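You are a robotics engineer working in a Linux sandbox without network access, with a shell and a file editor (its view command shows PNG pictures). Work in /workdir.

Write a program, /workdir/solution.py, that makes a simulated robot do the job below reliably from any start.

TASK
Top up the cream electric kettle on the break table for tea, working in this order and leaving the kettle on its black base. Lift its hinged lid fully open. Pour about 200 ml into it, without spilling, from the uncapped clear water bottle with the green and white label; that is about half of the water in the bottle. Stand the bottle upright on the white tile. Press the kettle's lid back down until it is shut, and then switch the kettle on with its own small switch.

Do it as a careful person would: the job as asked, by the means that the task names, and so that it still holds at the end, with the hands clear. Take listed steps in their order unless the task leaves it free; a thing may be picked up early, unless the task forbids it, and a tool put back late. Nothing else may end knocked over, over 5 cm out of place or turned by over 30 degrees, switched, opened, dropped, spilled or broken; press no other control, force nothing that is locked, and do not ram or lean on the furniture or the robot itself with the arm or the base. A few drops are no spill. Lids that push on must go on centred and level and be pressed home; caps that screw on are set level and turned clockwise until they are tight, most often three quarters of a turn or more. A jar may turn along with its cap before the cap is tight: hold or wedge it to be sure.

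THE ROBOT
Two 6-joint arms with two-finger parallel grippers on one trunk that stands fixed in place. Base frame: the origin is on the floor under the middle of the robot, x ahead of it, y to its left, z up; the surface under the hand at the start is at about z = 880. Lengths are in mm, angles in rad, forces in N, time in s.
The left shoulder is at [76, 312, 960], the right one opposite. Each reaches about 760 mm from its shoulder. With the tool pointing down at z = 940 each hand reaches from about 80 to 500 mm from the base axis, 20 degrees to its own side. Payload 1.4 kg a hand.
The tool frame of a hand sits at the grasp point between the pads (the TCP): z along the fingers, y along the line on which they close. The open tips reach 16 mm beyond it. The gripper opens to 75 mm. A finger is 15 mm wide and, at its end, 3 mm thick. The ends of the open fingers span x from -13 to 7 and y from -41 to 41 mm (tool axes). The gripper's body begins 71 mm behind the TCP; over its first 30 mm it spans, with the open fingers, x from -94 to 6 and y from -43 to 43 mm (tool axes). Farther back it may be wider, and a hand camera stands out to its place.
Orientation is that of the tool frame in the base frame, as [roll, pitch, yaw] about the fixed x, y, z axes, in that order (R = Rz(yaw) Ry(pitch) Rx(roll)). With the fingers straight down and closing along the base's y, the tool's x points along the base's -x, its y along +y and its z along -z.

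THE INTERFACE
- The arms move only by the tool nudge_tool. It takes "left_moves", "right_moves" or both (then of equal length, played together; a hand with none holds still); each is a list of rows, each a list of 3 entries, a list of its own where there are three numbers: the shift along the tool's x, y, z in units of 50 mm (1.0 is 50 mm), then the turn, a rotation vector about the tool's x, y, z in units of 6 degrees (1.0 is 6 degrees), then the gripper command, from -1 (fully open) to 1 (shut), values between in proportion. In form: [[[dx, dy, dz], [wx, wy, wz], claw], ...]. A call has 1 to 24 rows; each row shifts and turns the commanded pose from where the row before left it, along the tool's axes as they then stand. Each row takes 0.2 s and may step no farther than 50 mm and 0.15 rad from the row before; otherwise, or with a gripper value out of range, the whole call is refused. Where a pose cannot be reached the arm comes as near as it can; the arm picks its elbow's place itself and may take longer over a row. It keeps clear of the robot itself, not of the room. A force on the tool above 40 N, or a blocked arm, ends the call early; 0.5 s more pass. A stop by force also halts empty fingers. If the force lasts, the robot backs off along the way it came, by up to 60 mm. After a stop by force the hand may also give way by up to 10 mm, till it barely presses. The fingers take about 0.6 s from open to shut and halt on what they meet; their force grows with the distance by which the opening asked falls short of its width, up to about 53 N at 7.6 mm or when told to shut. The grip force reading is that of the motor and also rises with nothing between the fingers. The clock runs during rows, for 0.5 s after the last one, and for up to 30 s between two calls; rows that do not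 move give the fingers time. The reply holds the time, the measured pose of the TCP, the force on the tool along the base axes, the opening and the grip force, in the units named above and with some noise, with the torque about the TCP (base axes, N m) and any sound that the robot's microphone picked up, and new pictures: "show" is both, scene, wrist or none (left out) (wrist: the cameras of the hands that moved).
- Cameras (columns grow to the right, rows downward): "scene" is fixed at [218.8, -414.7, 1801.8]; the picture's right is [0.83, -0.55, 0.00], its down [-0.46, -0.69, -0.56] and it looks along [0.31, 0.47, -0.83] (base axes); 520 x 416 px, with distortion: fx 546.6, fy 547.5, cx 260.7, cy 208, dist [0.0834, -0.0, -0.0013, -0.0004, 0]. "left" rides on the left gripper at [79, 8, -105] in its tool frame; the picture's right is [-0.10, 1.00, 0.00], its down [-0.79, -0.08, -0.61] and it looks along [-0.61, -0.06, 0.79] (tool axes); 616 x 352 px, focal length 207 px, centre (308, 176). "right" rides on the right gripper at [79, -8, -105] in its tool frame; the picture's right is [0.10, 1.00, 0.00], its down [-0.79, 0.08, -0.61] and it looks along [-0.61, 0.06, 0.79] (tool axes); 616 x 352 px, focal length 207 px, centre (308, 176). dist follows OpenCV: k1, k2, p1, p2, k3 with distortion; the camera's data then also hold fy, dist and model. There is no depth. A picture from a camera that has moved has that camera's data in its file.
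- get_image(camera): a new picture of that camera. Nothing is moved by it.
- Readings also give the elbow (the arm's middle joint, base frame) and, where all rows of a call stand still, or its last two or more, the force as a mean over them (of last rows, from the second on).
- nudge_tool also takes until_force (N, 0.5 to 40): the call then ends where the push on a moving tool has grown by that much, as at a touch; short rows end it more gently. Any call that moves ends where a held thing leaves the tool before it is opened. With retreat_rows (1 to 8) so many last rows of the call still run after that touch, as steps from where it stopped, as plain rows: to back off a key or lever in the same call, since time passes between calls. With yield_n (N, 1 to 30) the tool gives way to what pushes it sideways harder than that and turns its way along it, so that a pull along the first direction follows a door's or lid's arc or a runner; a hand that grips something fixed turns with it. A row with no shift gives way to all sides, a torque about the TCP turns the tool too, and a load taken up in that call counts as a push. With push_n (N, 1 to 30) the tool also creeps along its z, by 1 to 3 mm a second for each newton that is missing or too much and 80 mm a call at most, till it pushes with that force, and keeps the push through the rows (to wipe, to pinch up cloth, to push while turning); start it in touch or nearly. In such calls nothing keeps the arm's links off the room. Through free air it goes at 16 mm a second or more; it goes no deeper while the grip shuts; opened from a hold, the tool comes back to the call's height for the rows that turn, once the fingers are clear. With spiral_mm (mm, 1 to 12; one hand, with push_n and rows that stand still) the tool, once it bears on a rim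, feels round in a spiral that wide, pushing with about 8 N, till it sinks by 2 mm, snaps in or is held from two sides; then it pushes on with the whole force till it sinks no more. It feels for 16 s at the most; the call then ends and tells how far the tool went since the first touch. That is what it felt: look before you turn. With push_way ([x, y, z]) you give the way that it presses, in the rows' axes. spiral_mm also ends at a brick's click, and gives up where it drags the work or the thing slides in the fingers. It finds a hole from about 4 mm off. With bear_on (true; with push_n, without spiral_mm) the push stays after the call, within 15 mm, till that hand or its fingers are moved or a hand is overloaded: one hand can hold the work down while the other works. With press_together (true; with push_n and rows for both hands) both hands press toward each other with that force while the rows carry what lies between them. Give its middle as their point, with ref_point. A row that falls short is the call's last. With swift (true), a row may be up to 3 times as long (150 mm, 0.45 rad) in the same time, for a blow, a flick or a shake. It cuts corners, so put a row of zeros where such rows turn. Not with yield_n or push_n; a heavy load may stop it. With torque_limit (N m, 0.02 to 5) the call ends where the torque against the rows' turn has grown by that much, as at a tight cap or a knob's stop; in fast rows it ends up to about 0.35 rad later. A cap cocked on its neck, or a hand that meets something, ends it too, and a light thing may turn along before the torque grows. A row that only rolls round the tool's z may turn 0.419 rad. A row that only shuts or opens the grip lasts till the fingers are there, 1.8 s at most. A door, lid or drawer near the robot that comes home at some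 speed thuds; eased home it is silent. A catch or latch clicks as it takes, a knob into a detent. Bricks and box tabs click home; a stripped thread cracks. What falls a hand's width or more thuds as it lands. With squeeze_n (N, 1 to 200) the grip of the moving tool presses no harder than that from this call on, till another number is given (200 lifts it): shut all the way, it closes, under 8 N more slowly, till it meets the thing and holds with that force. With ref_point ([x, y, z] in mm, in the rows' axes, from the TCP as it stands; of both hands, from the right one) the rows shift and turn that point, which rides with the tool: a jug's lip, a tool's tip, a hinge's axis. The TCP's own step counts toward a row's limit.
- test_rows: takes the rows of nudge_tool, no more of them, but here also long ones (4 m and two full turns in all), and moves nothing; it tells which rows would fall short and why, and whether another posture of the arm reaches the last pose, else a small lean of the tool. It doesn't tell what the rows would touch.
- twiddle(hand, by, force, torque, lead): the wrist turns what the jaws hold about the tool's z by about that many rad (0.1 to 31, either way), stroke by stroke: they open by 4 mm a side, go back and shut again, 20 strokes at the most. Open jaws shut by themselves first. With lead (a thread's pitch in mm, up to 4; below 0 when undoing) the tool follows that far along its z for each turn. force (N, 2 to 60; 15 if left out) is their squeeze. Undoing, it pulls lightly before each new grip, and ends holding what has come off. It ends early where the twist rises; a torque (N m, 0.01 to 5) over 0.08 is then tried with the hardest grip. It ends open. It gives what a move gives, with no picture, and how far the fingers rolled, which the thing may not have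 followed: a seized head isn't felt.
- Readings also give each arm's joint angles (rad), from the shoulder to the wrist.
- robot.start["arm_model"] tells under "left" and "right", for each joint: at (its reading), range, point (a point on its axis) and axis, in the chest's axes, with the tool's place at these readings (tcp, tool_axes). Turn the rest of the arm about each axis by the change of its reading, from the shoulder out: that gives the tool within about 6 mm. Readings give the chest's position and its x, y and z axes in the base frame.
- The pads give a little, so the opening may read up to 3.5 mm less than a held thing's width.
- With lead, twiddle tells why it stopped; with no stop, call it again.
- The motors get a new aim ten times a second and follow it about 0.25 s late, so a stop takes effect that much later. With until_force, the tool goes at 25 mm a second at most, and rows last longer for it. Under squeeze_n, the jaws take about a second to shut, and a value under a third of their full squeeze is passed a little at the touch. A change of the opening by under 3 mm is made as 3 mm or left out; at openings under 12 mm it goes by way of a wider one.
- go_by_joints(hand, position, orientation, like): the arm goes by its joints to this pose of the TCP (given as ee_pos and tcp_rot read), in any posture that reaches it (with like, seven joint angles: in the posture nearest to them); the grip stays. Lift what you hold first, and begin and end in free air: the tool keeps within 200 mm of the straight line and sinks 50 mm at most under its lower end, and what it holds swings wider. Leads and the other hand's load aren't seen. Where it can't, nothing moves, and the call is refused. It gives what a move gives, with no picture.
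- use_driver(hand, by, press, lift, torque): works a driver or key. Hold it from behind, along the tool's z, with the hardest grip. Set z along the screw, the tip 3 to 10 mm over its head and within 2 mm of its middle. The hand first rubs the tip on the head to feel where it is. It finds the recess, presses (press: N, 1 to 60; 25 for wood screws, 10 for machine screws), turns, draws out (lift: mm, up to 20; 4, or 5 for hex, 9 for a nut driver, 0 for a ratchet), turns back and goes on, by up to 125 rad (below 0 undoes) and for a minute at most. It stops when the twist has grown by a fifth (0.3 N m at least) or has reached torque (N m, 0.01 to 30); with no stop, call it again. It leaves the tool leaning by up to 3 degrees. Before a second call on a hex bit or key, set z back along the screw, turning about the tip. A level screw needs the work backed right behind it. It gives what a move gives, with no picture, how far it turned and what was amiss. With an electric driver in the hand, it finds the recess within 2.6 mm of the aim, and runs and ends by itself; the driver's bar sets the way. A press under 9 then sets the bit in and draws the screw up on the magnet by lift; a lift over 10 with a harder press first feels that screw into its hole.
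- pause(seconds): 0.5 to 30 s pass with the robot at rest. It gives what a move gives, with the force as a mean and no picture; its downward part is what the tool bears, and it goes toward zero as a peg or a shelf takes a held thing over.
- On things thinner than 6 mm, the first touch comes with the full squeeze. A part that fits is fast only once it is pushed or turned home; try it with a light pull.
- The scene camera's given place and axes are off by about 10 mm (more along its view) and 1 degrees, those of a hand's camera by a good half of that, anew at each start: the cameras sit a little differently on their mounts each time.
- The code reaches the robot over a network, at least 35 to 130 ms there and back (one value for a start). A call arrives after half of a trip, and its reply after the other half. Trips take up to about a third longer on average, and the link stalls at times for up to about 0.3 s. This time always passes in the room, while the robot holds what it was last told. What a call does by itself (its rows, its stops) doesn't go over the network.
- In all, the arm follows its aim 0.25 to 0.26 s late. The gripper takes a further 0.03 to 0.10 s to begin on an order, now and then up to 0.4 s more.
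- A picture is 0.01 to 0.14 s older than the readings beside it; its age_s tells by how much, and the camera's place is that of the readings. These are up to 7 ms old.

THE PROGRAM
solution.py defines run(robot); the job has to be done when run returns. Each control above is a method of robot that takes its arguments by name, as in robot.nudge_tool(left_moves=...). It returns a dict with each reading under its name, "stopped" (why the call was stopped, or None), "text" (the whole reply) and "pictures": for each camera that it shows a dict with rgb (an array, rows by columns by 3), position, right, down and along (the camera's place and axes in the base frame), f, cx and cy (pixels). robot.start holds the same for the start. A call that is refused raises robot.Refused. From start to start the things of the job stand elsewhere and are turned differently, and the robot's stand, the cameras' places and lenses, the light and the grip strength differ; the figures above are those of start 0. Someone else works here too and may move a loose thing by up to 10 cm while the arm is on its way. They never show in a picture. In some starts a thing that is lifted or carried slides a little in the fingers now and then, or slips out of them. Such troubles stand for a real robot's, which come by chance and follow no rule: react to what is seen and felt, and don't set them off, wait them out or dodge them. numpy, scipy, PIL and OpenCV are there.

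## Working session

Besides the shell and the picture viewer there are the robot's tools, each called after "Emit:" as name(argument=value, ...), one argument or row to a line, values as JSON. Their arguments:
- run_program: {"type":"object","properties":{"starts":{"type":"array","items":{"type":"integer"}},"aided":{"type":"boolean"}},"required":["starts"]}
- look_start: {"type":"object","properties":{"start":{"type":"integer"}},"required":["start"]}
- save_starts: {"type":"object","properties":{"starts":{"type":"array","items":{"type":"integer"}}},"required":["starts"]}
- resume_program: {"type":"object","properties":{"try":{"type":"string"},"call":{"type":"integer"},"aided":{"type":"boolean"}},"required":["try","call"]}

Start 0 reads:
t: 0.0
left_ee_pos: [237.1, 463.1, 1034.7]
left_tcp_rot: [3.131, 0.002, -3.138]
left_ft_force: [1.0, -0.3, 0.8]
left_moment: [0.03, 0.02, 0.02]
left_opening: 74.9
left_gripper_force: 0.0
left_joint angles: [-0.632, 0.023, 0.0, 1.583, 1.527, 1.578, -0.628]
left_elbow: [80.9, 315.1, 1224.1]
right_ee_pos: [387.4, -219.6, 1035.8]
right_tcp_rot: [3.007, 0.487, 3.117]
right_ft_force: [-0.6, -0.4, -0.7]
right_moment: [0.0, 0.0, 0.0]
right_opening: 74.9
right_gripper_force: 0.0
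right_joint angles: [0.202, -0.037, 0.0, 1.676, 1.0, 1.545, 0.199]
right_elbow: [70.0, -298.0, 1223.9]
chest position: [0.1, -0.1, 960.0]
chest axes: [[1.0, 0.0, 0.0], [0.0, 1.0, 0.0], [0.0, 0.0, 1.0]]
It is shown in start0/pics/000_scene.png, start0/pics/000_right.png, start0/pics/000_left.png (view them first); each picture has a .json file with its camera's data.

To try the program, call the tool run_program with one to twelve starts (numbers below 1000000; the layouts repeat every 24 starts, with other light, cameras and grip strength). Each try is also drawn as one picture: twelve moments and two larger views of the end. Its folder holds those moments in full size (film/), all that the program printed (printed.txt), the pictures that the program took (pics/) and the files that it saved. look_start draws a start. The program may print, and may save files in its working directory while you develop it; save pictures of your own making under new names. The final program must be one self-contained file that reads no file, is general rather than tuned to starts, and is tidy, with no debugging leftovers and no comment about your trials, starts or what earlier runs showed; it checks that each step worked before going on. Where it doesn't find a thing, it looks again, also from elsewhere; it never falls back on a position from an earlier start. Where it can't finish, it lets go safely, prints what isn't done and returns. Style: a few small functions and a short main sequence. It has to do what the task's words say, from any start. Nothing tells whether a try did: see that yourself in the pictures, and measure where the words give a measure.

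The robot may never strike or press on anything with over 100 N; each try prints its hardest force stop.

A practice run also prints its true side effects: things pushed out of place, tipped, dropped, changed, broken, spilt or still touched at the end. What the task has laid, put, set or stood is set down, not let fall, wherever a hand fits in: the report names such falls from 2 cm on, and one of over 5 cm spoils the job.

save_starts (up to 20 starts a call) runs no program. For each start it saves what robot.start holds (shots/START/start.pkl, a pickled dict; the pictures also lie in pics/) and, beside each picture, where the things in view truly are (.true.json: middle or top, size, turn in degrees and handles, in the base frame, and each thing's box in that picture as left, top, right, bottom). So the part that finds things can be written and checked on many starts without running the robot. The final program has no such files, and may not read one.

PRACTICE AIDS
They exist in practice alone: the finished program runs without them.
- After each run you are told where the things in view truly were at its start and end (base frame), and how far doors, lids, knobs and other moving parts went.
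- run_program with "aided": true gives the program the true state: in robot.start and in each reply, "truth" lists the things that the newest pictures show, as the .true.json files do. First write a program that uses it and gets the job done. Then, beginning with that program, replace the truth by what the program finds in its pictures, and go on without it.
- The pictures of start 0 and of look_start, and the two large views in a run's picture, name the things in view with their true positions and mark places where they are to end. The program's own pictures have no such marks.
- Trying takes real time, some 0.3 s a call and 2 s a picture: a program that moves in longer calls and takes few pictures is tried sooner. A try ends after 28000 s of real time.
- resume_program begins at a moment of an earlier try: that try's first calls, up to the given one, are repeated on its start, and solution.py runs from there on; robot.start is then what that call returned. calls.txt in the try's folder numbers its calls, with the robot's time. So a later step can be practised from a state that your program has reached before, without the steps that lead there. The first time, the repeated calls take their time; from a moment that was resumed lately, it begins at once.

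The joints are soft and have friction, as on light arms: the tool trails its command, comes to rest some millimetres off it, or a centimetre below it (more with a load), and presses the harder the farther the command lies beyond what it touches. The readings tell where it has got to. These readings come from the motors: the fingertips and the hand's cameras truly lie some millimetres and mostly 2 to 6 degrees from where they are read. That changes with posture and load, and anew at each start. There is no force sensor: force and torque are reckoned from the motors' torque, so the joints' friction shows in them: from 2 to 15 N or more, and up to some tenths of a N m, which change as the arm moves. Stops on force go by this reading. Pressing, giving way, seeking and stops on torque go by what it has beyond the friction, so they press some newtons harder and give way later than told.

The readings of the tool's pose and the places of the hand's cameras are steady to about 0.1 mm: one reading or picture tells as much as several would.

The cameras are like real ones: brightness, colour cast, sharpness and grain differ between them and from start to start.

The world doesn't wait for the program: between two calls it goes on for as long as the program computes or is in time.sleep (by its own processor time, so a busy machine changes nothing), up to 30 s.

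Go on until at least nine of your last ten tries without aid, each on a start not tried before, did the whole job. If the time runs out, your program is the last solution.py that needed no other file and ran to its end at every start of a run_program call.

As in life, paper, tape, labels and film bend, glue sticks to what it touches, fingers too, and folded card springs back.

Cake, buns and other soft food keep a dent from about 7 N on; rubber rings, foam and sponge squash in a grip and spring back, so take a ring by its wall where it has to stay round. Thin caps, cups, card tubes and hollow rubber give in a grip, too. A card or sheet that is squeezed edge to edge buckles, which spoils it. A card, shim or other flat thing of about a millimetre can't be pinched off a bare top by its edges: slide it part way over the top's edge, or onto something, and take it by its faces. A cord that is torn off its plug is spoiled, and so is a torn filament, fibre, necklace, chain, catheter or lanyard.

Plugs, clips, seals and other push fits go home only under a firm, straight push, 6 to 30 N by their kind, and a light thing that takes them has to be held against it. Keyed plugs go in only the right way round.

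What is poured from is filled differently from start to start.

```bash
cd /workdir; ls -laR . | head -50; cat start0/pics/*.json; nproc; free -g; python3 -c "import cv2, scipy, numpy; print(cv2.__version__, scipy.__version__, numpy.__version__)"
```

```text
.:
total 16
drwxr-xr-x  4 agent agent 4096 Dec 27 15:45 .
drwxr-xr-x 22 root  root  4096 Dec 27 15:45 ..
drwxr-xr-x  2 agent agent 4096 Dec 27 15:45 pics
drwxr-xr-x  3 agent agent 4096 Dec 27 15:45 start0

./pics:
total 8
drwxr-xr-x 2 agent agent 4096 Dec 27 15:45 .
drwxr-xr-x 4 agent agent 4096 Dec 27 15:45 ..

./start0:
total 12
drwxr-xr-x 3 agent agent 4096 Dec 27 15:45 .
drwxr-xr-x 4 agent agent 4096 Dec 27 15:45 ..
drwxr-xr-x 2 agent agent 4096 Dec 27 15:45 pics

./start0/pics:
total 948
drwxr-xr-x 2 agent agent   4096 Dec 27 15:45 .
drwxr-xr-x 3 agent agent   4096 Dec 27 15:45 ..
-rw-r--r-- 1 agent agent    196 Jan  1  1970 000_left.json
-rw-r--r-- 1 agent agent 337475 Jan  1  1970 000_left.png
-rw-r--r-- 1 agent agent    197 Jan  1  1970 000_right.json
-rw-r--r-- 1 agent agent 301779 Jan  1  1970 000_right.png
-rw-r--r-- 1 agent agent    274 Jan  1  1970 000_scene.json
-rw-r--r-- 1 agent agent 303433 Jan  1  1970 000_scene.png
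{"position": [158.3, 467.9, 1140.3], "right": [0.0929, 0.9956, 0.0117], "down": [0.7854, -0.0804, 0.6137], "along": [0.612, -0.0477, -0.7894], "f": 207.2, "cx": 308.0, "cy": 176.0, "age_s": 0.019}{"position": [270.0, -238.7, 1089.7], "right": [-0.1252, 0.9894, 0.0732], "down": [0.4054, -0.0163, 0.914], "along": [0.9055, 0.1442, -0.3991], "f": 207.2, "cx": 308.0, "cy": 176.0, "age_s": 0.037}{"position": [218.8, -414.7, 1801.8], "right": [0.8341, -0.5516, 0.0], "down": [-0.4577, -0.6921, -0.5582], "along": [0.3079, 0.4656, -0.8297], "f": 546.6, "cx": 260.7, "cy": 208.0, "fy": 547.5, "dist": [0.0834, -0.0, -0.0013, -0.0004, 0], "model": "radial", "age_s": 0.045}2
               total        used        free      shared  buff/cache   available
Mem:               3           0           3           0           0           3
Swap:              0           0           0
4.12.0 1.16.1 2.3.5
```

View /workdir/start0/pics/000_scene.png

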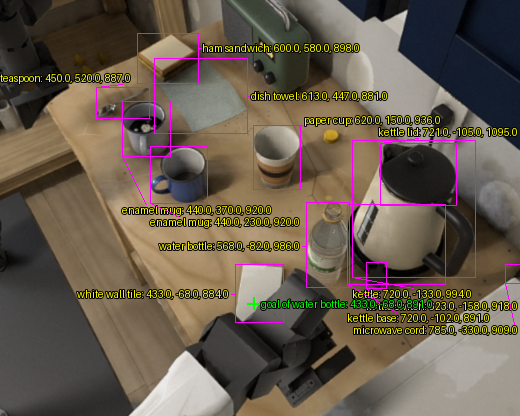

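View /workdir/start0/pics/000_right.png

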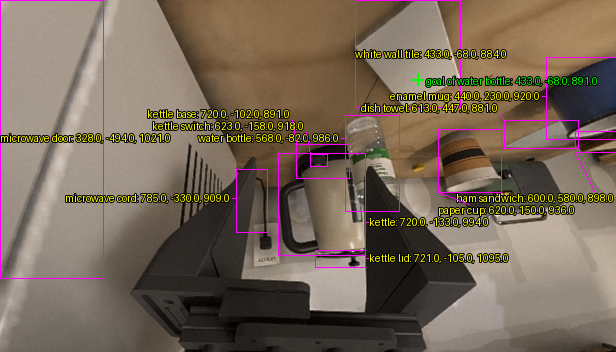

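View /workdir/start0/pics/000_left.png

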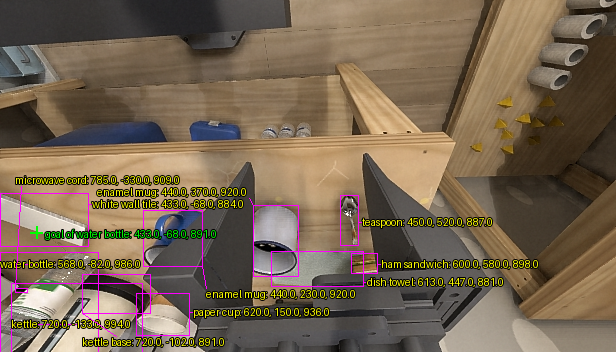

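Emit:
save_starts(
  starts=[0,1,2,3,4,5,6,7,8,9,10,11,12,13,14,15,16,17,18,19],
)

```text
shots/0: start.pkl, pics/000_scene.true.json, pics/000_right.true.json, pics/000_left.true.json
shots/1: start.pkl, pics/000_scene.true.json, pics/000_right.true.json, pics/000_left.true.json
shots/2: start.pkl, pics/000_scene.true.json, pics/000_right.true.json, pics/000_left.true.json
shots/3: start.pkl, pics/000_scene.true.json, pics/000_right.true.json, pics/000_left.true.json
shots/4: start.pkl, pics/000_scene.true.json, pics/000_right.true.json, pics/000_left.true.json
shots/5: start.pkl, pics/000_scene.true.json, pics/000_right.true.json, pics/000_left.true.json
shots/6: start.pkl, pics/000_scene.true.json, pics/000_right.true.json, pics/000_left.true.json
shots/7: start.pkl, pics/000_scene.true.json, pics/000_right.true.json, pics/000_left.true.json
shots/8: start.pkl, pics/000_scene.true.json, pics/000_right.true.json, pics/000_left.true.json
shots/9: start.pkl, pics/000_scene.true.json, pics/000_right.true.json, pics/000_left.true.json
shots/10: start.pkl, pics/000_scene.true.json, pics/000_right.true.json, pics/000_left.true.json
shots/11: start.pkl, pics/000_scene.true.json, pics/000_right.true.json, pics/000_left.true.json
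shots/12: start.pkl, pics/000_scene.true.json, pics/000_right.true.json, pics/000_left.true.json
shots/13: start.pkl, pics/000_scene.true.json, pics/000_right.true.json, pics/000_left.true.json
shots/14: start.pkl, pics/000_scene.true.json, pics/000_right.true.json, pics/000_left.true.json
shots/15: start.pkl, pics/000_scene.true.json, pics/000_right.true.json, pics/000_left.true.json
shots/16: start.pkl, pics/000_scene.true.json, pics/000_right.true.json, pics/000_left.true.json
shots/17: start.pkl, pics/000_scene.true.json, pics/000_right.true.json, pics/000_left.true.json
shots/18: start.pkl, pics/000_scene.true.json, pics/000_right.true.json, pics/000_left.true.json
shots/19: start.pkl, pics/000_scene.true.json, pics/000_right.true.json, pics/000_left.true.json
```

Emit:
save_starts(
  starts=[20,21,22,23],
)

```text
shots/20: start.pkl, pics/000_scene.true.json, pics/000_right.true.json, pics/000_left.true.json
shots/21: start.pkl, pics/000_scene.true.json, pics/000_right.true.json, pics/000_left.true.json
shots/22: start.pkl, pics/000_scene.true.json, pics/000_right.true.json, pics/000_left.true.json
shots/23: start.pkl, pics/000_scene.true.json, pics/000_right.true.json, pics/000_left.true.json
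```

```bash
cd /workdir; ls shots/0 shots/0/pics; cat shots/0/pics/000_scene.true.json; python3 -c "
import pickle
d=pickle.load(open('shots/0/start.pkl','rb'))
for k,v in d.items():
    if k=='pictures':
        for c,p in v.items(): print(c,{a:(b if a!='rgb' else b.shape) for a,b in p.items()})
    else: print(k,':',v)
"
```

```text
shots/0:
pics
start.pkl

shots/0/pics:
000_left.json
000_left.png
000_left.true.json
000_right.json
000_right.png
000_right.true.json
000_scene.json
000_scene.png
000_scene.true.json
{"time_s": 0.0, "things": [{"name": "kettle lid", "centre": [721.0, -105.0, 1095.0], "handles": [[720.0, -89.0, 1118.0]], "moves": "turns", "axis": [1.0, 0.0, 0.0], "pivot": [720.0, -164.0, 1095.0], "now": -0.0, "shut_open": [0.0, 82.0], "box": [380, 143, 456, 205]}, {"name": "water bottle", "centre": [568.0, -82.0, 986.0], "size": [64.0, 64.0, 213.0], "yaw": -78.0, "tilt": 0, "foot_top_z": [880.0, 1093.0], "box": [306, 202, 349, 287]}, {"name": "kettle", "centre": [720.0, -133.0, 994.0], "size": [219.0, 156.0, 196.0], "yaw": -90.0, "tilt": 0, "foot_top_z": [896.0, 1092.0], "handles": [[720.0, -227.0, 1009.0]], "box": [352, 140, 475, 277]}, {"name": "white wall tile", "centre": [433.0, -68.0, 884.0], "size": [150.0, 75.0, 8.0], "yaw": -130.0, "tilt": 0, "foot_top_z": [880.0, 888.0], "box": [235, 264, 283, 322]}, {"name": "kettle switch", "centre": [623.0, -158.0, 918.0], "handles": [[619.0, -160.0, 922.0]], "moves": "turns", "axis": [0.5, -0.87, 0.0], "pivot": [657.0, -138.0, 918.0], "now": 0.0, "shut_open": [0.0, 14.0], "box": [366, 262, 386, 288]}, {"name": "teaspoon", "centre": [450.0, 520.0, 887.0], "size": [140.0, 29.0, 14.0], "yaw": -170.0, "tilt": 0, "foot_top_z": [880.0, 894.0], "handles": [[469.0, 523.0, 887.0]], "box": [96, 87, 149, 118]}, {"name":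 "enamel mug", "centre": [440.0, 370.0, 920.0], "size": [118.0, 86.0, 80.0], "yaw": -120.0, "tilt": 0, "foot_top_z": [880.0, 960.0], "handles": [[412.0, 321.0, 931.0]], "box": [122, 101, 170, 156]}, {"name": "microwave door", "centre": [328.0, -494.0, 1021.0], "handles": [[276.0, -639.0, 1021.0]], "moves": "turns", "axis": [0.0, 0.0, -1.0], "pivot": [314.0, -322.0, 1015.0], "now": 0.0, "shut_open": [0.0, 100.0]}, {"name": "enamel mug", "centre": [440.0, 230.0, 920.0], "size": [118.0, 86.0, 80.0], "yaw": -180.0, "tilt": 0, "foot_top_z": [880.0, 960.0], "handles": [[383.0, 230.0, 931.0]], "box": [150, 146, 207, 203]}, {"name": "kettle base", "centre": [720.0, -102.0, 891.0], "size": [179.0, 179.0, 23.0], "yaw": -90.0, "tilt": 0, "foot_top_z": [880.0, 903.0], "box": [347, 204, 445, 284]}, {"name": "dish towel", "centre": [613.0, 447.0, 881.0], "corners": [[675.0, 346.0, 881.0], [682.0, 543.0, 881.0], [543.0, 551.0, 881.0], [537.0, 354.0, 881.0]], "top_z": 883.0, "own_corners": [[543.0, 551.0, 881.0], [537.0, 354.0, 881.0], [675.0, 346.0, 881.0], [682.0, 543.0, 881.0]], "lies_open": 1.0, "box": [154, 58, 247, 133]}, {"name": "ham sandwich", "centre": [600.0, 580.0, 898.0], "corners": [[558.0, 526.0, 886.0], [660.0, 542.0, 894.0], [642.0, 634.0, 911.0], [542.0, 616.0, 911.0]], "top_z": 916.0, "box": [137, 33, 198, 83]}, {"name": "microwave cord", "centre": [785.0, -330.0, 909.0], "corners": [[690.0, -438.0, 902.0], [870.0, -280.0, 1002.0], [864.0, -278.0, 911.0], [675.0, -430.0, 920.0]], "top_z": 1019.0, "box": [505, 264, 523, 283]}, {"name": "paper cup", "centre": [620.0, 150.0, 936.0], "size": [90.0, 88.0, 112.0], "yaw": -180.0, "tilt": 0, "foot_top_z": [880.0, 992.0], "box": [253, 125, 300, 189]}]}stopped : None
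text : t: 0.0
left_ee_pos: [237.1, 463.1, 1034.7]
left_tcp_rot: [3.131, 0.002, -3.138]
left_ft_force: [1.0, -0.3, 0.8]
left_moment: [0.03, 0.02, 0.02]
left_opening: 74.9
left_gripper_force: 0.0
left_joint angles: [-0.632, 0.023, 0.0, 1.583, 1.527, 1.578, -0.628]
left_elbow: [80.9, 315.1, 1224.1]
right_ee_pos: [387.4, -219.6, 1035.8]
right_tcp_rot: [3.007, 0.487, 3.117]
right_ft_force: [-0.6, -0.4, -0.7]
right_moment: [0.0, 0.0, 0.0]
right_opening: 74.9
right_gripper_force: 0.0
right_joint angles: [0.202, -0.037, 0.0, 1.676, 1.0, 1.545, 0.199]
right_elbow: [70.0, -298.0, 1223.9]
chest position: [0.1, -0.1, 960.0]
chest axes: [[1.0, 0.0, 0.0], [0.0, 1.0, 0.0], [0.0, 0.0, 1.0]]
t : 0.0
left_ee_pos : [237.1, 463.1, 1034.7]
left_tcp_rot : [3.131, 0.002, -3.138]
left_ft_force : [1.0, -0.3, 0.8]
left_moment : [0.03, 0.02, 0.02]
left_opening : 74.9
left_gripper_force : 0.0
left_joint angles : [-0.632, 0.023, 0.0, 1.583, 1.527, 1.578, -0.628]
left_elbow : [80.9, 315.1, 1224.1]
right_ee_pos : [387.4, -219.6, 1035.8]
right_tcp_rot : [3.007, 0.487, 3.117]
right_ft_force : [-0.6, -0.4, -0.7]
right_moment : [0.0, 0.0, 0.0]
right_opening : 74.9
right_gripper_force : 0.0
right_joint angles : [0.202, -0.037, 0.0, 1.676, 1.0, 1.545, 0.199]
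right_elbow : [70.0, -298.0, 1223.9]
chest position : [0.1, -0.1, 960.0]
chest axes : [[1.0, 0.0, 0.0], [0.0, 1.0, 0.0], [0.0, 0.0, 1.0]]
scene {'position': array([ 218.8, -414.7, 1801.8]), 'right': array([ 0.8341, -0.5516,  0.    ]), 'down': array([-0.4577, -0.6921, -0.5582]), 'along': array([ 0.3079,  0.4656, -0.8297]), 'f': 546.6, 'cx': 260.7, 'cy': 208.0, 'fy': 547.5, 'dist': array([ 0.0834, -0.    , -0.0013, -0.0004,  0.    ]), 'model': 'radial', 'age_s': 0.045, 'rgb': (416, 520, 3)}
right {'position': array([ 270. , -238.7, 1089.7]), 'right': array([-0.1252,  0.9894,  0.0732]), 'down': array([ 0.4054, -0.0163,  0.914 ]), 'along': array([ 0.9055,  0.1442, -0.3991]), 'f': 207.2, 'cx': 308.0, 'cy': 176.0, 'age_s': 0.037, 'rgb': (352, 616, 3)}
left {'position': array([ 158.3,  467.9, 1140.3]), 'right': array([0.0929, 0.9956, 0.0117]), 'down': array([ 0.7854, -0.0804,  0.6137]), 'along': array([ 0.612 , -0.0477, -0.7894]), 'f': 207.2, 'cx': 308.0, 'cy': 176.0, 'age_s': 0.019, 'rgb': (352, 616, 3)}
arm_model : {'left': {'at': [-0.63146, 0.02321, 0.0, 1.58389, 1.52734, 1.57795, -0.62762], 'range': [[-2.58309, 3.01942], [-1.53589, 2.05949], [0.0, 0.0], [0.03491, 3.05433], [-1.53589, 1.53589], [0.03491, 3.10669], [-2.05949, 2.05949]], 'point': [[60.0, 300.0, -40.9], [76.2, 311.8, 0.0], [76.2, 311.8, 0.0], [81.1, 315.4, 263.9], [280.5, 461.2, 315.0], [312.8, 484.9, 241.3], [281.0, 461.9, 205.7]], 'axis': [[0.0, 0.0, -1.0], [-0.5903, 0.8072, 0.0], [0.0, 0.0, 0.0], [-0.5903, 0.8072, 0.0], [-0.5903, 0.8072, 0.0], [0.8072, 0.5902, 0.0072], [-0.0015, -0.0101, 0.9999]], 'slides': [False, False, False, False, False, False, False], 'tcp': [237.2, 463.1, 74.7], 'tool_axes': [[-1.0, -0.0037, -0.0016], [-0.0037, 0.9999, 0.0101], [0.0015, 0.0101, -0.9999]]}, 'right': {'at': [0.20159, -0.03578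, 0.0, 1.67517, 0.99972, 1.54392, 0.19967], 'range': [[-2.58309, 3.01942], [-1.53589, 2.05949], [0.0, 0.0], [0.03491, 3.05433], [-1.53589, 1.53589], [0.03491, 3.10669], [-2.05949, 2.05949]], 'point': [[60.0, -300.0, -40.9], [79.6, -296.0, 0.0], [79.6, -296.0, 0.0], [70.3, -297.9, 263.8], [313.8, -248.1, 306.9], [382.7, -234.0, 261.1], [365.2, -236.6, 211.1]], 'axis': [[0.0, 0.0, 1.0], [-0.2003, 0.9797, 0.0], [0.0, 0.0, 0.0], [-0.2003, 0.9797, 0.0], [-0.2003, 0.9797, 0.0], [-0.8586, -0.1755, -0.4816], [0.4663, 0.1228, -0.8761]], 'slides': [False, False, False, False, False, False, False], 'tcp': [387.4, -219.6, 75.8], 'tool_axes': [[-0.8838, 0.0218, -0.4673], [-0.0383, 0.9922, 0.1187], [0.4663, 0.1228, -0.8761]]}}
```

```bash
cd /workdir; mkdir -p dev v; cat > dev/mont.py <<'E'
import pickle,cv2,numpy as np
for g in range(4):
    ims=[]
    for s in range(g*6,g*6+6):
        d=pickle.load(open(f'shots/{s}/start.pkl','rb'))
        im=d['pictures']['scene']['rgb'][:,:,::-1].copy()
        cv2.putText(im,str(s),(5,25),0,0.9,(0,255,255),2)
        ims.append(im)
    cv2.imwrite(f'v/m{g}.png',np.vstack([np.hstack(ims[:3]),np.hstack(ims[3:])]))
E
python3 dev/mont.py
```

```text
(no output)
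```

View /workdir/v/m0.png

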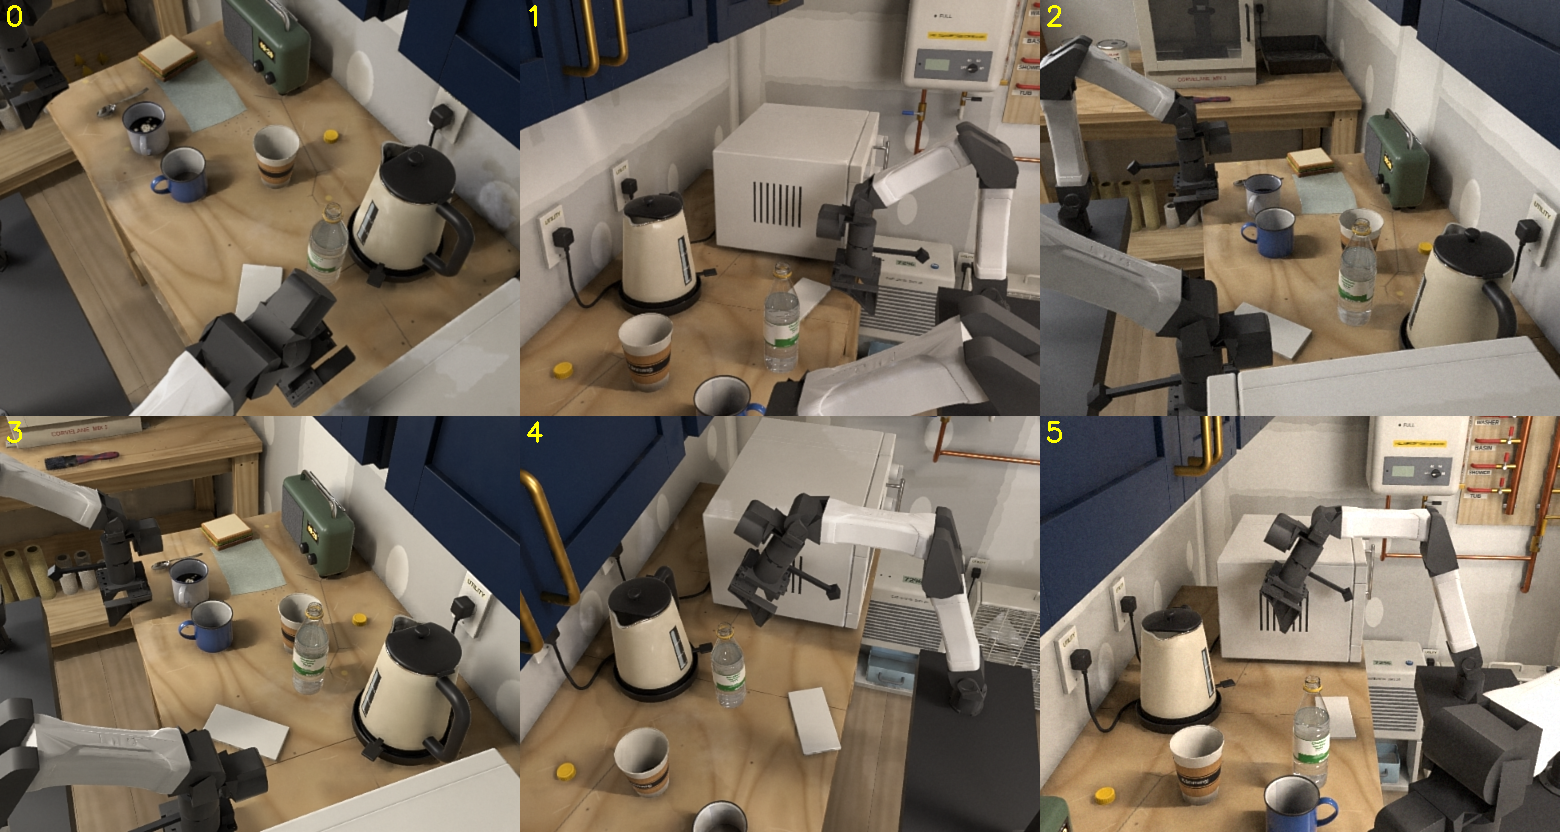

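View /workdir/v/m1.png

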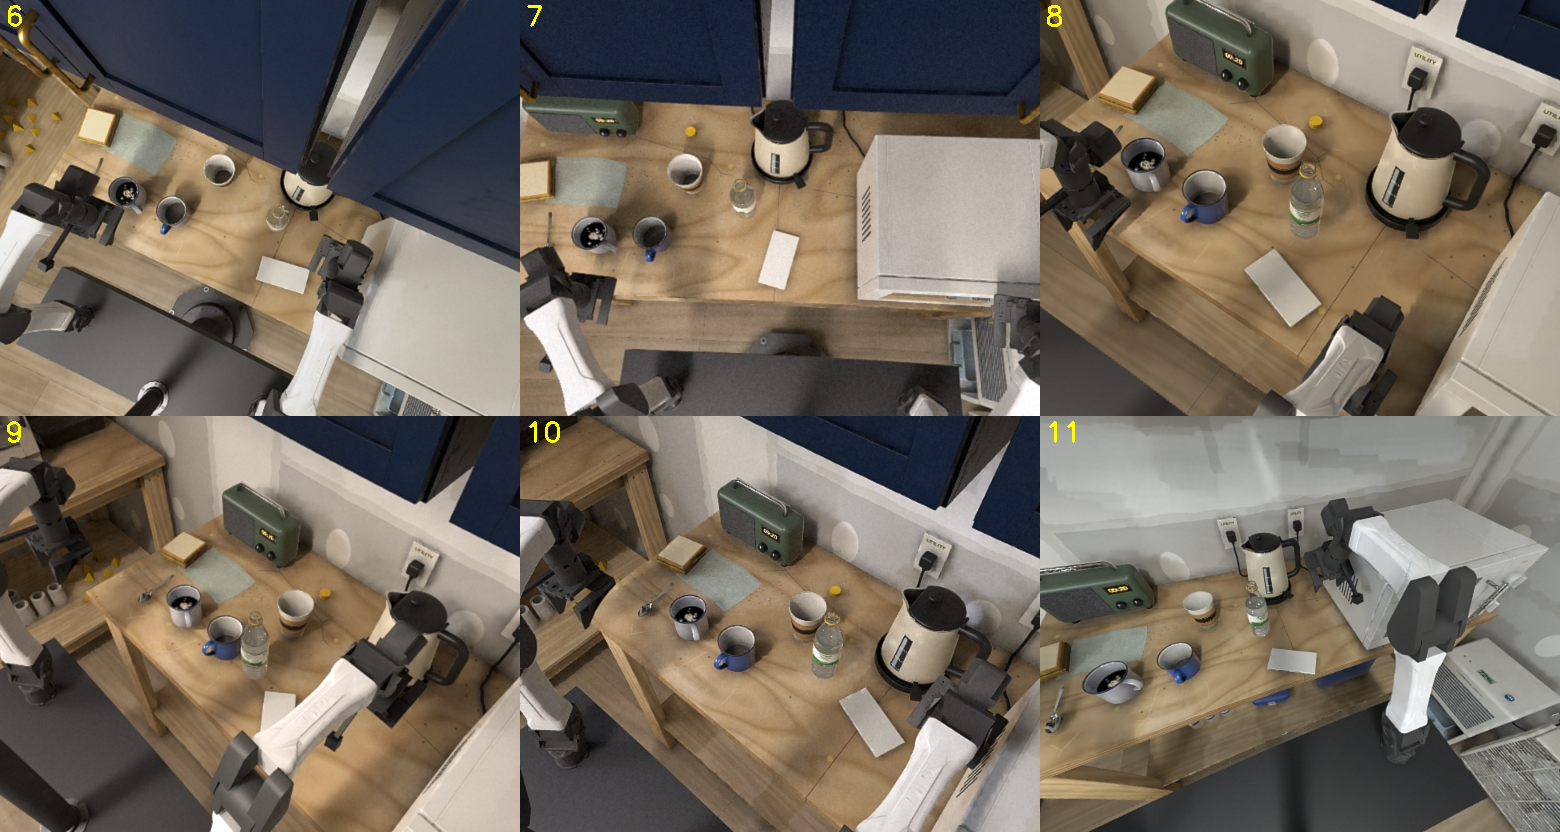

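```bash
cd /workdir; cat > dev/tab.py <<'E'
import pickle,json,numpy as np
def truth(s):
    T={}
    for c in ['left','right','scene']:
        for t in json.load(open(f'/workdir/shots/{s}/pics/000_{c}.true.json'))['things']:
            T[t['name']]=t
    return T
if __name__=='__main__':
  names=set()
  for s in range(24):
    T=truth(s); d=pickle.load(open(f'shots/{s}/start.pkl','rb'))
    names|=set(T)
    g=lambda n,k:T[n].get(k) if n in T else None
    i=lambda v:[int(x) for x in v] if v is not None else None
    print(s,'base',i(g('kettle base','centre')),'ky',g('kettle','yaw'),'ksz',i(g('kettle','size')),'bot',i(g('water bottle','centre')),i(g('water bottle','size')),'tile',i(g('white wall tile','centre')),g('white wall tile','yaw'),'sw',i(g('kettle switch','handles')[0]),g('kettle switch','axis'),'cup',i(g('paper cup','centre')),'mw',i(g('microwave door','pivot')))
    print('     R',d['right_ee_pos'],d['right_tcp_rot'],'L',d['left_ee_pos'],'cam',d['scene']['position'] if 'scene' in d else d['pictures']['scene']['position'], d['chest position'])
  print(names)
E
python3 dev/tab.py
```

```text
0 base [720, -102, 891] ky -90.0 ksz [219, 156, 196] bot [568, -82, 986] [64, 64, 213] tile [433, -68, 884] -130.0 sw [619, -160, 922] [0.5, -0.87, 0.0] cup [620, 150, 936] mw [314, -322, 1015]
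     R [387.4, -219.6, 1035.8] [3.007, 0.487, 3.117] L [237.1, 463.1, 1034.7] cam [ 218.8 -414.7 1801.8] [0.1, -0.1, 960.0]
1 base None ky -90.0 ksz [219, 156, 196] bot [456, -51, 986] [64, 64, 213] tile [461, -257, 884] -107.0 sw [669, -260, 922] [0.5, -0.87, 0.0] cup [670, 50, 936] mw [364, -422, 1015]
     R [305.5, -299.8, 884.5] [3.135, 0.002, -3.14] L [307.5, 297.9, 885.3] cam [ 279.1  723.7 1589.3] [-0.1, -0.2, 960.1]
2 base None ky -90.0 ksz [219, 156, 196] bot [623, -99, 986] [64, 64, 213] tile [456, -112, 884] -39.0 sw [669, -260, 922] [0.5, -0.87, 0.0] cup [670, 50, 936] mw [364, -422, 1015]
     R [306.4, -299.9, 884.8] [3.136, 0.005, -3.14] L [302.5, 302.3, 889.6] cam [ 386.9 -796.  1591.6] [-0.0, 0.1, 960.2]
3 base None ky -90.0 ksz [219, 156, 196] bot [646, -54, 986] [64, 64, 213] tile [489, -120, 884] 138.0 sw [669, -260, 922] [0.5, -0.87, 0.0] cup [670, 50, 936] mw [364, -422, 1015]
     R [308.6, -302.0, 884.6] [-3.136, 0.014, -3.142] L [306.9, 298.5, 885.6] cam [ 305.7 -680.  1731.3] [-0.1, -0.1, 960.0]
4 base [720, -202, 891] ky -90.0 ksz [219, 156, 196] bot [540, -171, 986] [64, 64, 213] tile [361, -157, 884] 116.0 sw [619, -260, 922] [0.5, -0.87, 0.0] cup [620, 50, 936] mw [314, -422, 1015]
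     R [496.9, -297.7, 1035.8] [3.138, 0.503, -3.133] L [305.7, 300.5, 1032.8] cam [ 272.8  481.2 1808.1] [-0.1, -0.0, 960.0]
5 base [720, -152, 891] ky -90.0 ksz [219, 156, 196] bot [429, 54, 986] [64, 64, 213] tile [383, -143, 884] 95.0 sw [619, -210, 922] [0.5, -0.87, 0.0] cup [620, 100, 936] mw [314, -372, 1015]
     R [496.3, -298.9, 1038.2] [-3.131, 0.506, -3.131] L [237.8, 461.4, 1034.4] cam [ 421.2  861.4 1567.3] [-0.0, 0.1, 960.0]
6 base [720, -152, 891] ky -90.0 ksz [219, 156, 196] bot [564, -112, 986] [64, 64, 213] tile [426, -196, 884] 99.0 sw [619, -210, 922] [0.5, -0.87, 0.0] cup [620, 100, 936] mw [314, -372, 1015]
     R [497.7, -296.9, 1038.6] [3.138, 0.51, -3.131] L [306.4, 302.7, 1033.5] cam [ 414.8 -136.3 1962. ] [-0.0, 0.1, 960.0]
7 base None ky -90.0 ksz [219, 156, 196] bot [554, 143, 986] [64, 64, 213] tile [412, 42, 884] 166.0 sw [619, -10, 922] [0.5, -0.87, 0.0] cup [620, 300, 936] mw [314, -172, 1015]
     R [239.5, -461.7, 1149.3] [-2.77, 0.344, -3.065] L [235.9, 463.0, 1034.3] cam [ 219.2   26.1 2082.6] [0.0, -0.0, 959.9]
8 base None ky -90.0 ksz [219, 156, 196] bot [581, -63, 986] [64, 64, 213] tile [443, -101, 884] 72.0 sw [669, -260, 922] [0.5, -0.87, 0.0] cup [670, 50, 936] mw [364, -422, 1015]
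     R [306.7, -299.7, 884.7] [3.133, 0.005, -3.141] L [308.4, 298.3, 885.7] cam [  88.1 -352.4 1861.7] [-0.1, 0.1, 960.0]
9 base [720, -252, 891] ky -90.0 ksz [219, 156, 196] bot [461, -18, 986] [64, 64, 213] tile [399, -158, 884] 39.0 sw [619, -310, 922] [0.5, -0.87, 0.0] cup [620, 0, 936] mw [314, -472, 1015]
     R [495.9, -303.1, 1034.4] [-3.131, 0.496, -3.14] L [237.0, 462.9, 1034.5] cam [  36.  -440.6 1824.2] [-0.0, -0.1, 960.2]
10 base [720, -152, 891] ky -90.0 ksz [219, 156, 196] bot [567, 1, 986] [64, 64, 213] tile [522, -161, 884] -113.0 sw [619, -210, 922] [0.5, -0.87, 0.0] cup [620, 100, 936] mw [314, -372, 1015]
     R [496.0, -297.3, 1036.9] [3.138, 0.503, -3.131] L [238.5, 460.9, 1034.0] cam [  43.6 -277.3 1844.1] [-0.1, 0.1, 960.1]
11 base [720, -152, 891] ky -90.0 ksz [219, 156, 196] bot [524, -68, 986] [64, 64, 213] tile [366, -132, 884] 63.0 sw [619, -210, 922] [0.5, -0.87, 0.0] cup [620, 100, 936] mw [314, -372, 1015]
     R [497.1, -297.1, 1037.7] [3.14, 0.508, -3.131] L [237.0, 463.9, 1034.7] cam [  35.8  -30.5 1491.3] [-0.0, 0.0, 960.0]
12 base [720, -152, 891] ky -90.0 ksz [219, 156, 196] bot [582, 1, 986] [64, 64, 213] tile [512, -184, 884] -173.0 sw [619, -210, 922] [0.5, -0.87, 0.0] cup [620, 100, 936] mw [314, -372, 1015]
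     R [497.3, -296.6, 1037.0] [3.136, 0.508, -3.131] L [305.9, 300.5, 996.5] cam [ -58.3 -360.5 2107.3] [-0.2, -0.1, 960.1]
13 base [720, -252, 891] ky -90.0 ksz [219, 156, 196] bot [589, -99, 986] [64, 64, 213] tile [408, -86, 884] -43.0 sw [619, -310, 922] [0.5, -0.87, 0.0] cup [620, 0, 936] mw [314, -472, 1015]
     R [496.6, -297.7, 1035.8] [3.141, 0.501, -3.13] L [305.8, 297.9, 1032.9] cam [   9.9 -679.8 1458.1] [0.1, 0.0, 960.0]
14 base [720, -102, 891] ky -90.0 ksz [219, 156, 196] bot [533, -66, 986] [64, 64, 213] tile [506, 46, 884] -3.0 sw [619, -160, 922] [0.5, -0.87, 0.0] cup None mw [314, -322, 1015]
     R [387.7, -222.3, 1035.7] [3.005, 0.485, 3.107] L [236.9, 463.7, 1034.6] cam [ 460.7  -87.2 2020.5] [0.0, -0.2, 960.0]
15 base [720, -152, 891] ky -90.0 ksz [219, 156, 196] bot [572, -112, 986] [64, 64, 213] tile [365, -183, 884] 127.0 sw [619, -210, 922] [0.5, -0.87, 0.0] cup [620, 100, 936] mw [314, -372, 1015]
     R [496.3, -296.9, 1036.7] [3.138, 0.502, -3.131] L [236.5, 463.4, 1035.0] cam [ 123.1  150.3 1978.9] [-0.0, -0.1, 959.9]
16 base [720, -152, 891] ky -90.0 ksz [219, 156, 196] bot [503, 46, 986] [64, 64, 213] tile [489, -140, 884] 133.0 sw [619, -210, 922] [0.5, -0.87, 0.0] cup [620, 100, 936] mw [314, -372, 1015]
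     R [493.9, -297.2, 1036.7] [3.134, 0.494, 3.14] L [235.8, 459.2, 1034.9] cam [ 252.2  -73.3 2016.4] [-0.0, -0.1, 960.2]
17 base [720, -202, 891] ky -90.0 ksz [219, 156, 196] bot [559, -134, 986] [64, 64, 213] tile [447, -28, 884] -73.0 sw [619, -260, 922] [0.5, -0.87, 0.0] cup [620, 50, 936] mw [314, -422, 1015]
     R [495.5, -300.3, 1033.1] [3.135, 0.492, -3.14] L [238.0, 464.8, 1035.4] cam [ 220.2   -4.3 2026.6] [-0.1, 0.0, 960.1]
18 base [720, -102, 891] ky -90.0 ksz [219, 156, 196] bot [556, 12, 986] [64, 64, 213] tile [425, 22, 884] -67.0 sw [619, -160, 922] [0.5, -0.87, 0.0] cup None mw [314, -322, 1015]
     R [382.9, -222.6, 1033.3] [3.025, 0.468, 3.121] L [236.5, 463.1, 1034.5] cam [ 235.7  693.8 1757.6] [-0.1, -0.2, 960.0]
19 base [720, -152, 891] ky -90.0 ksz [219, 156, 196] bot [518, -45, 986] [64, 64, 213] tile [443, -153, 884] -180.0 sw [619, -210, 922] [0.5, -0.87, 0.0] cup [620, 100, 936] mw None
     R [497.0, -297.0, 1038.0] [3.136, 0.508, -3.133] L [236.7, 463.2, 1034.7] cam [ 449.2 -115.4 2033. ] [0.2, -0.1, 960.0]
20 base [720, -202, 891] ky -90.0 ksz [219, 156, 196] bot [598, -44, 986] [64, 64, 213] tile [420, -237, 884] 105.0 sw [619, -260, 922] [0.5, -0.87, 0.0] cup [620, 50, 936] mw [314, -422, 1015]
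     R [497.0, -298.3, 1035.9] [3.14, 0.503, -3.135] L [305.3, 300.4, 1032.9] cam [ 373.3  685.6 1599.4] [-0.2, 0.0, 960.0]
21 base [720, -152, 891] ky -90.0 ksz [219, 156, 196] bot [537, -92, 986] [64, 64, 213] tile [452, 26, 884] -29.0 sw [619, -210, 922] [0.5, -0.87, 0.0] cup [620, 100, 936] mw [314, -372, 1015]
     R [495.6, -299.6, 1035.4] [-3.135, 0.497, -3.135] L [236.3, 463.2, 1034.4] cam [  77.6 -402.2 1795.7] [0.0, 0.0, 959.9]
22 base [720, -202, 891] ky -90.0 ksz [219, 156, 196] bot [511, -52, 986] [64, 64, 213] tile [462, -220, 884] -46.0 sw [619, -260, 922] [0.5, -0.87, 0.0] cup [620, 50, 936] mw [314, -422, 1015]
     R [496.2, -298.0, 1035.6] [3.14, 0.499, -3.135] L [237.5, 462.6, 1034.1] cam [ 164.7  124.1 2014.8] [0.1, 0.2, 960.1]
23 base [720, -152, 891] ky -90.0 ksz [219, 156, 196] bot [465, -76, 986] [64, 64, 213] tile [419, -200, 884] -160.0 sw [619, -210, 922] [0.5, -0.87, 0.0] cup [620, 100, 936] mw [314, -372, 1015]
     R [498.2, -296.8, 1038.7] [3.138, 0.513, -3.131] L [305.9, 299.7, 1032.0] cam [ 285.   503.  1781.9] [0.1, -0.1, 960.1]
{'white wall tile', 'paper cup', 'kettle cord', 'ham sandwich', 'microwave turntable', 'kettle base', 'kettle plug', 'microwave cord', 'dish towel', 'kettle switch', 'kettle lid', 'microwave door', 'microwave plug', 'microwave timer dial', 'enamel mug', 'water bottle', 'microwave power dial', 'kettle', 'teaspoon'}
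```

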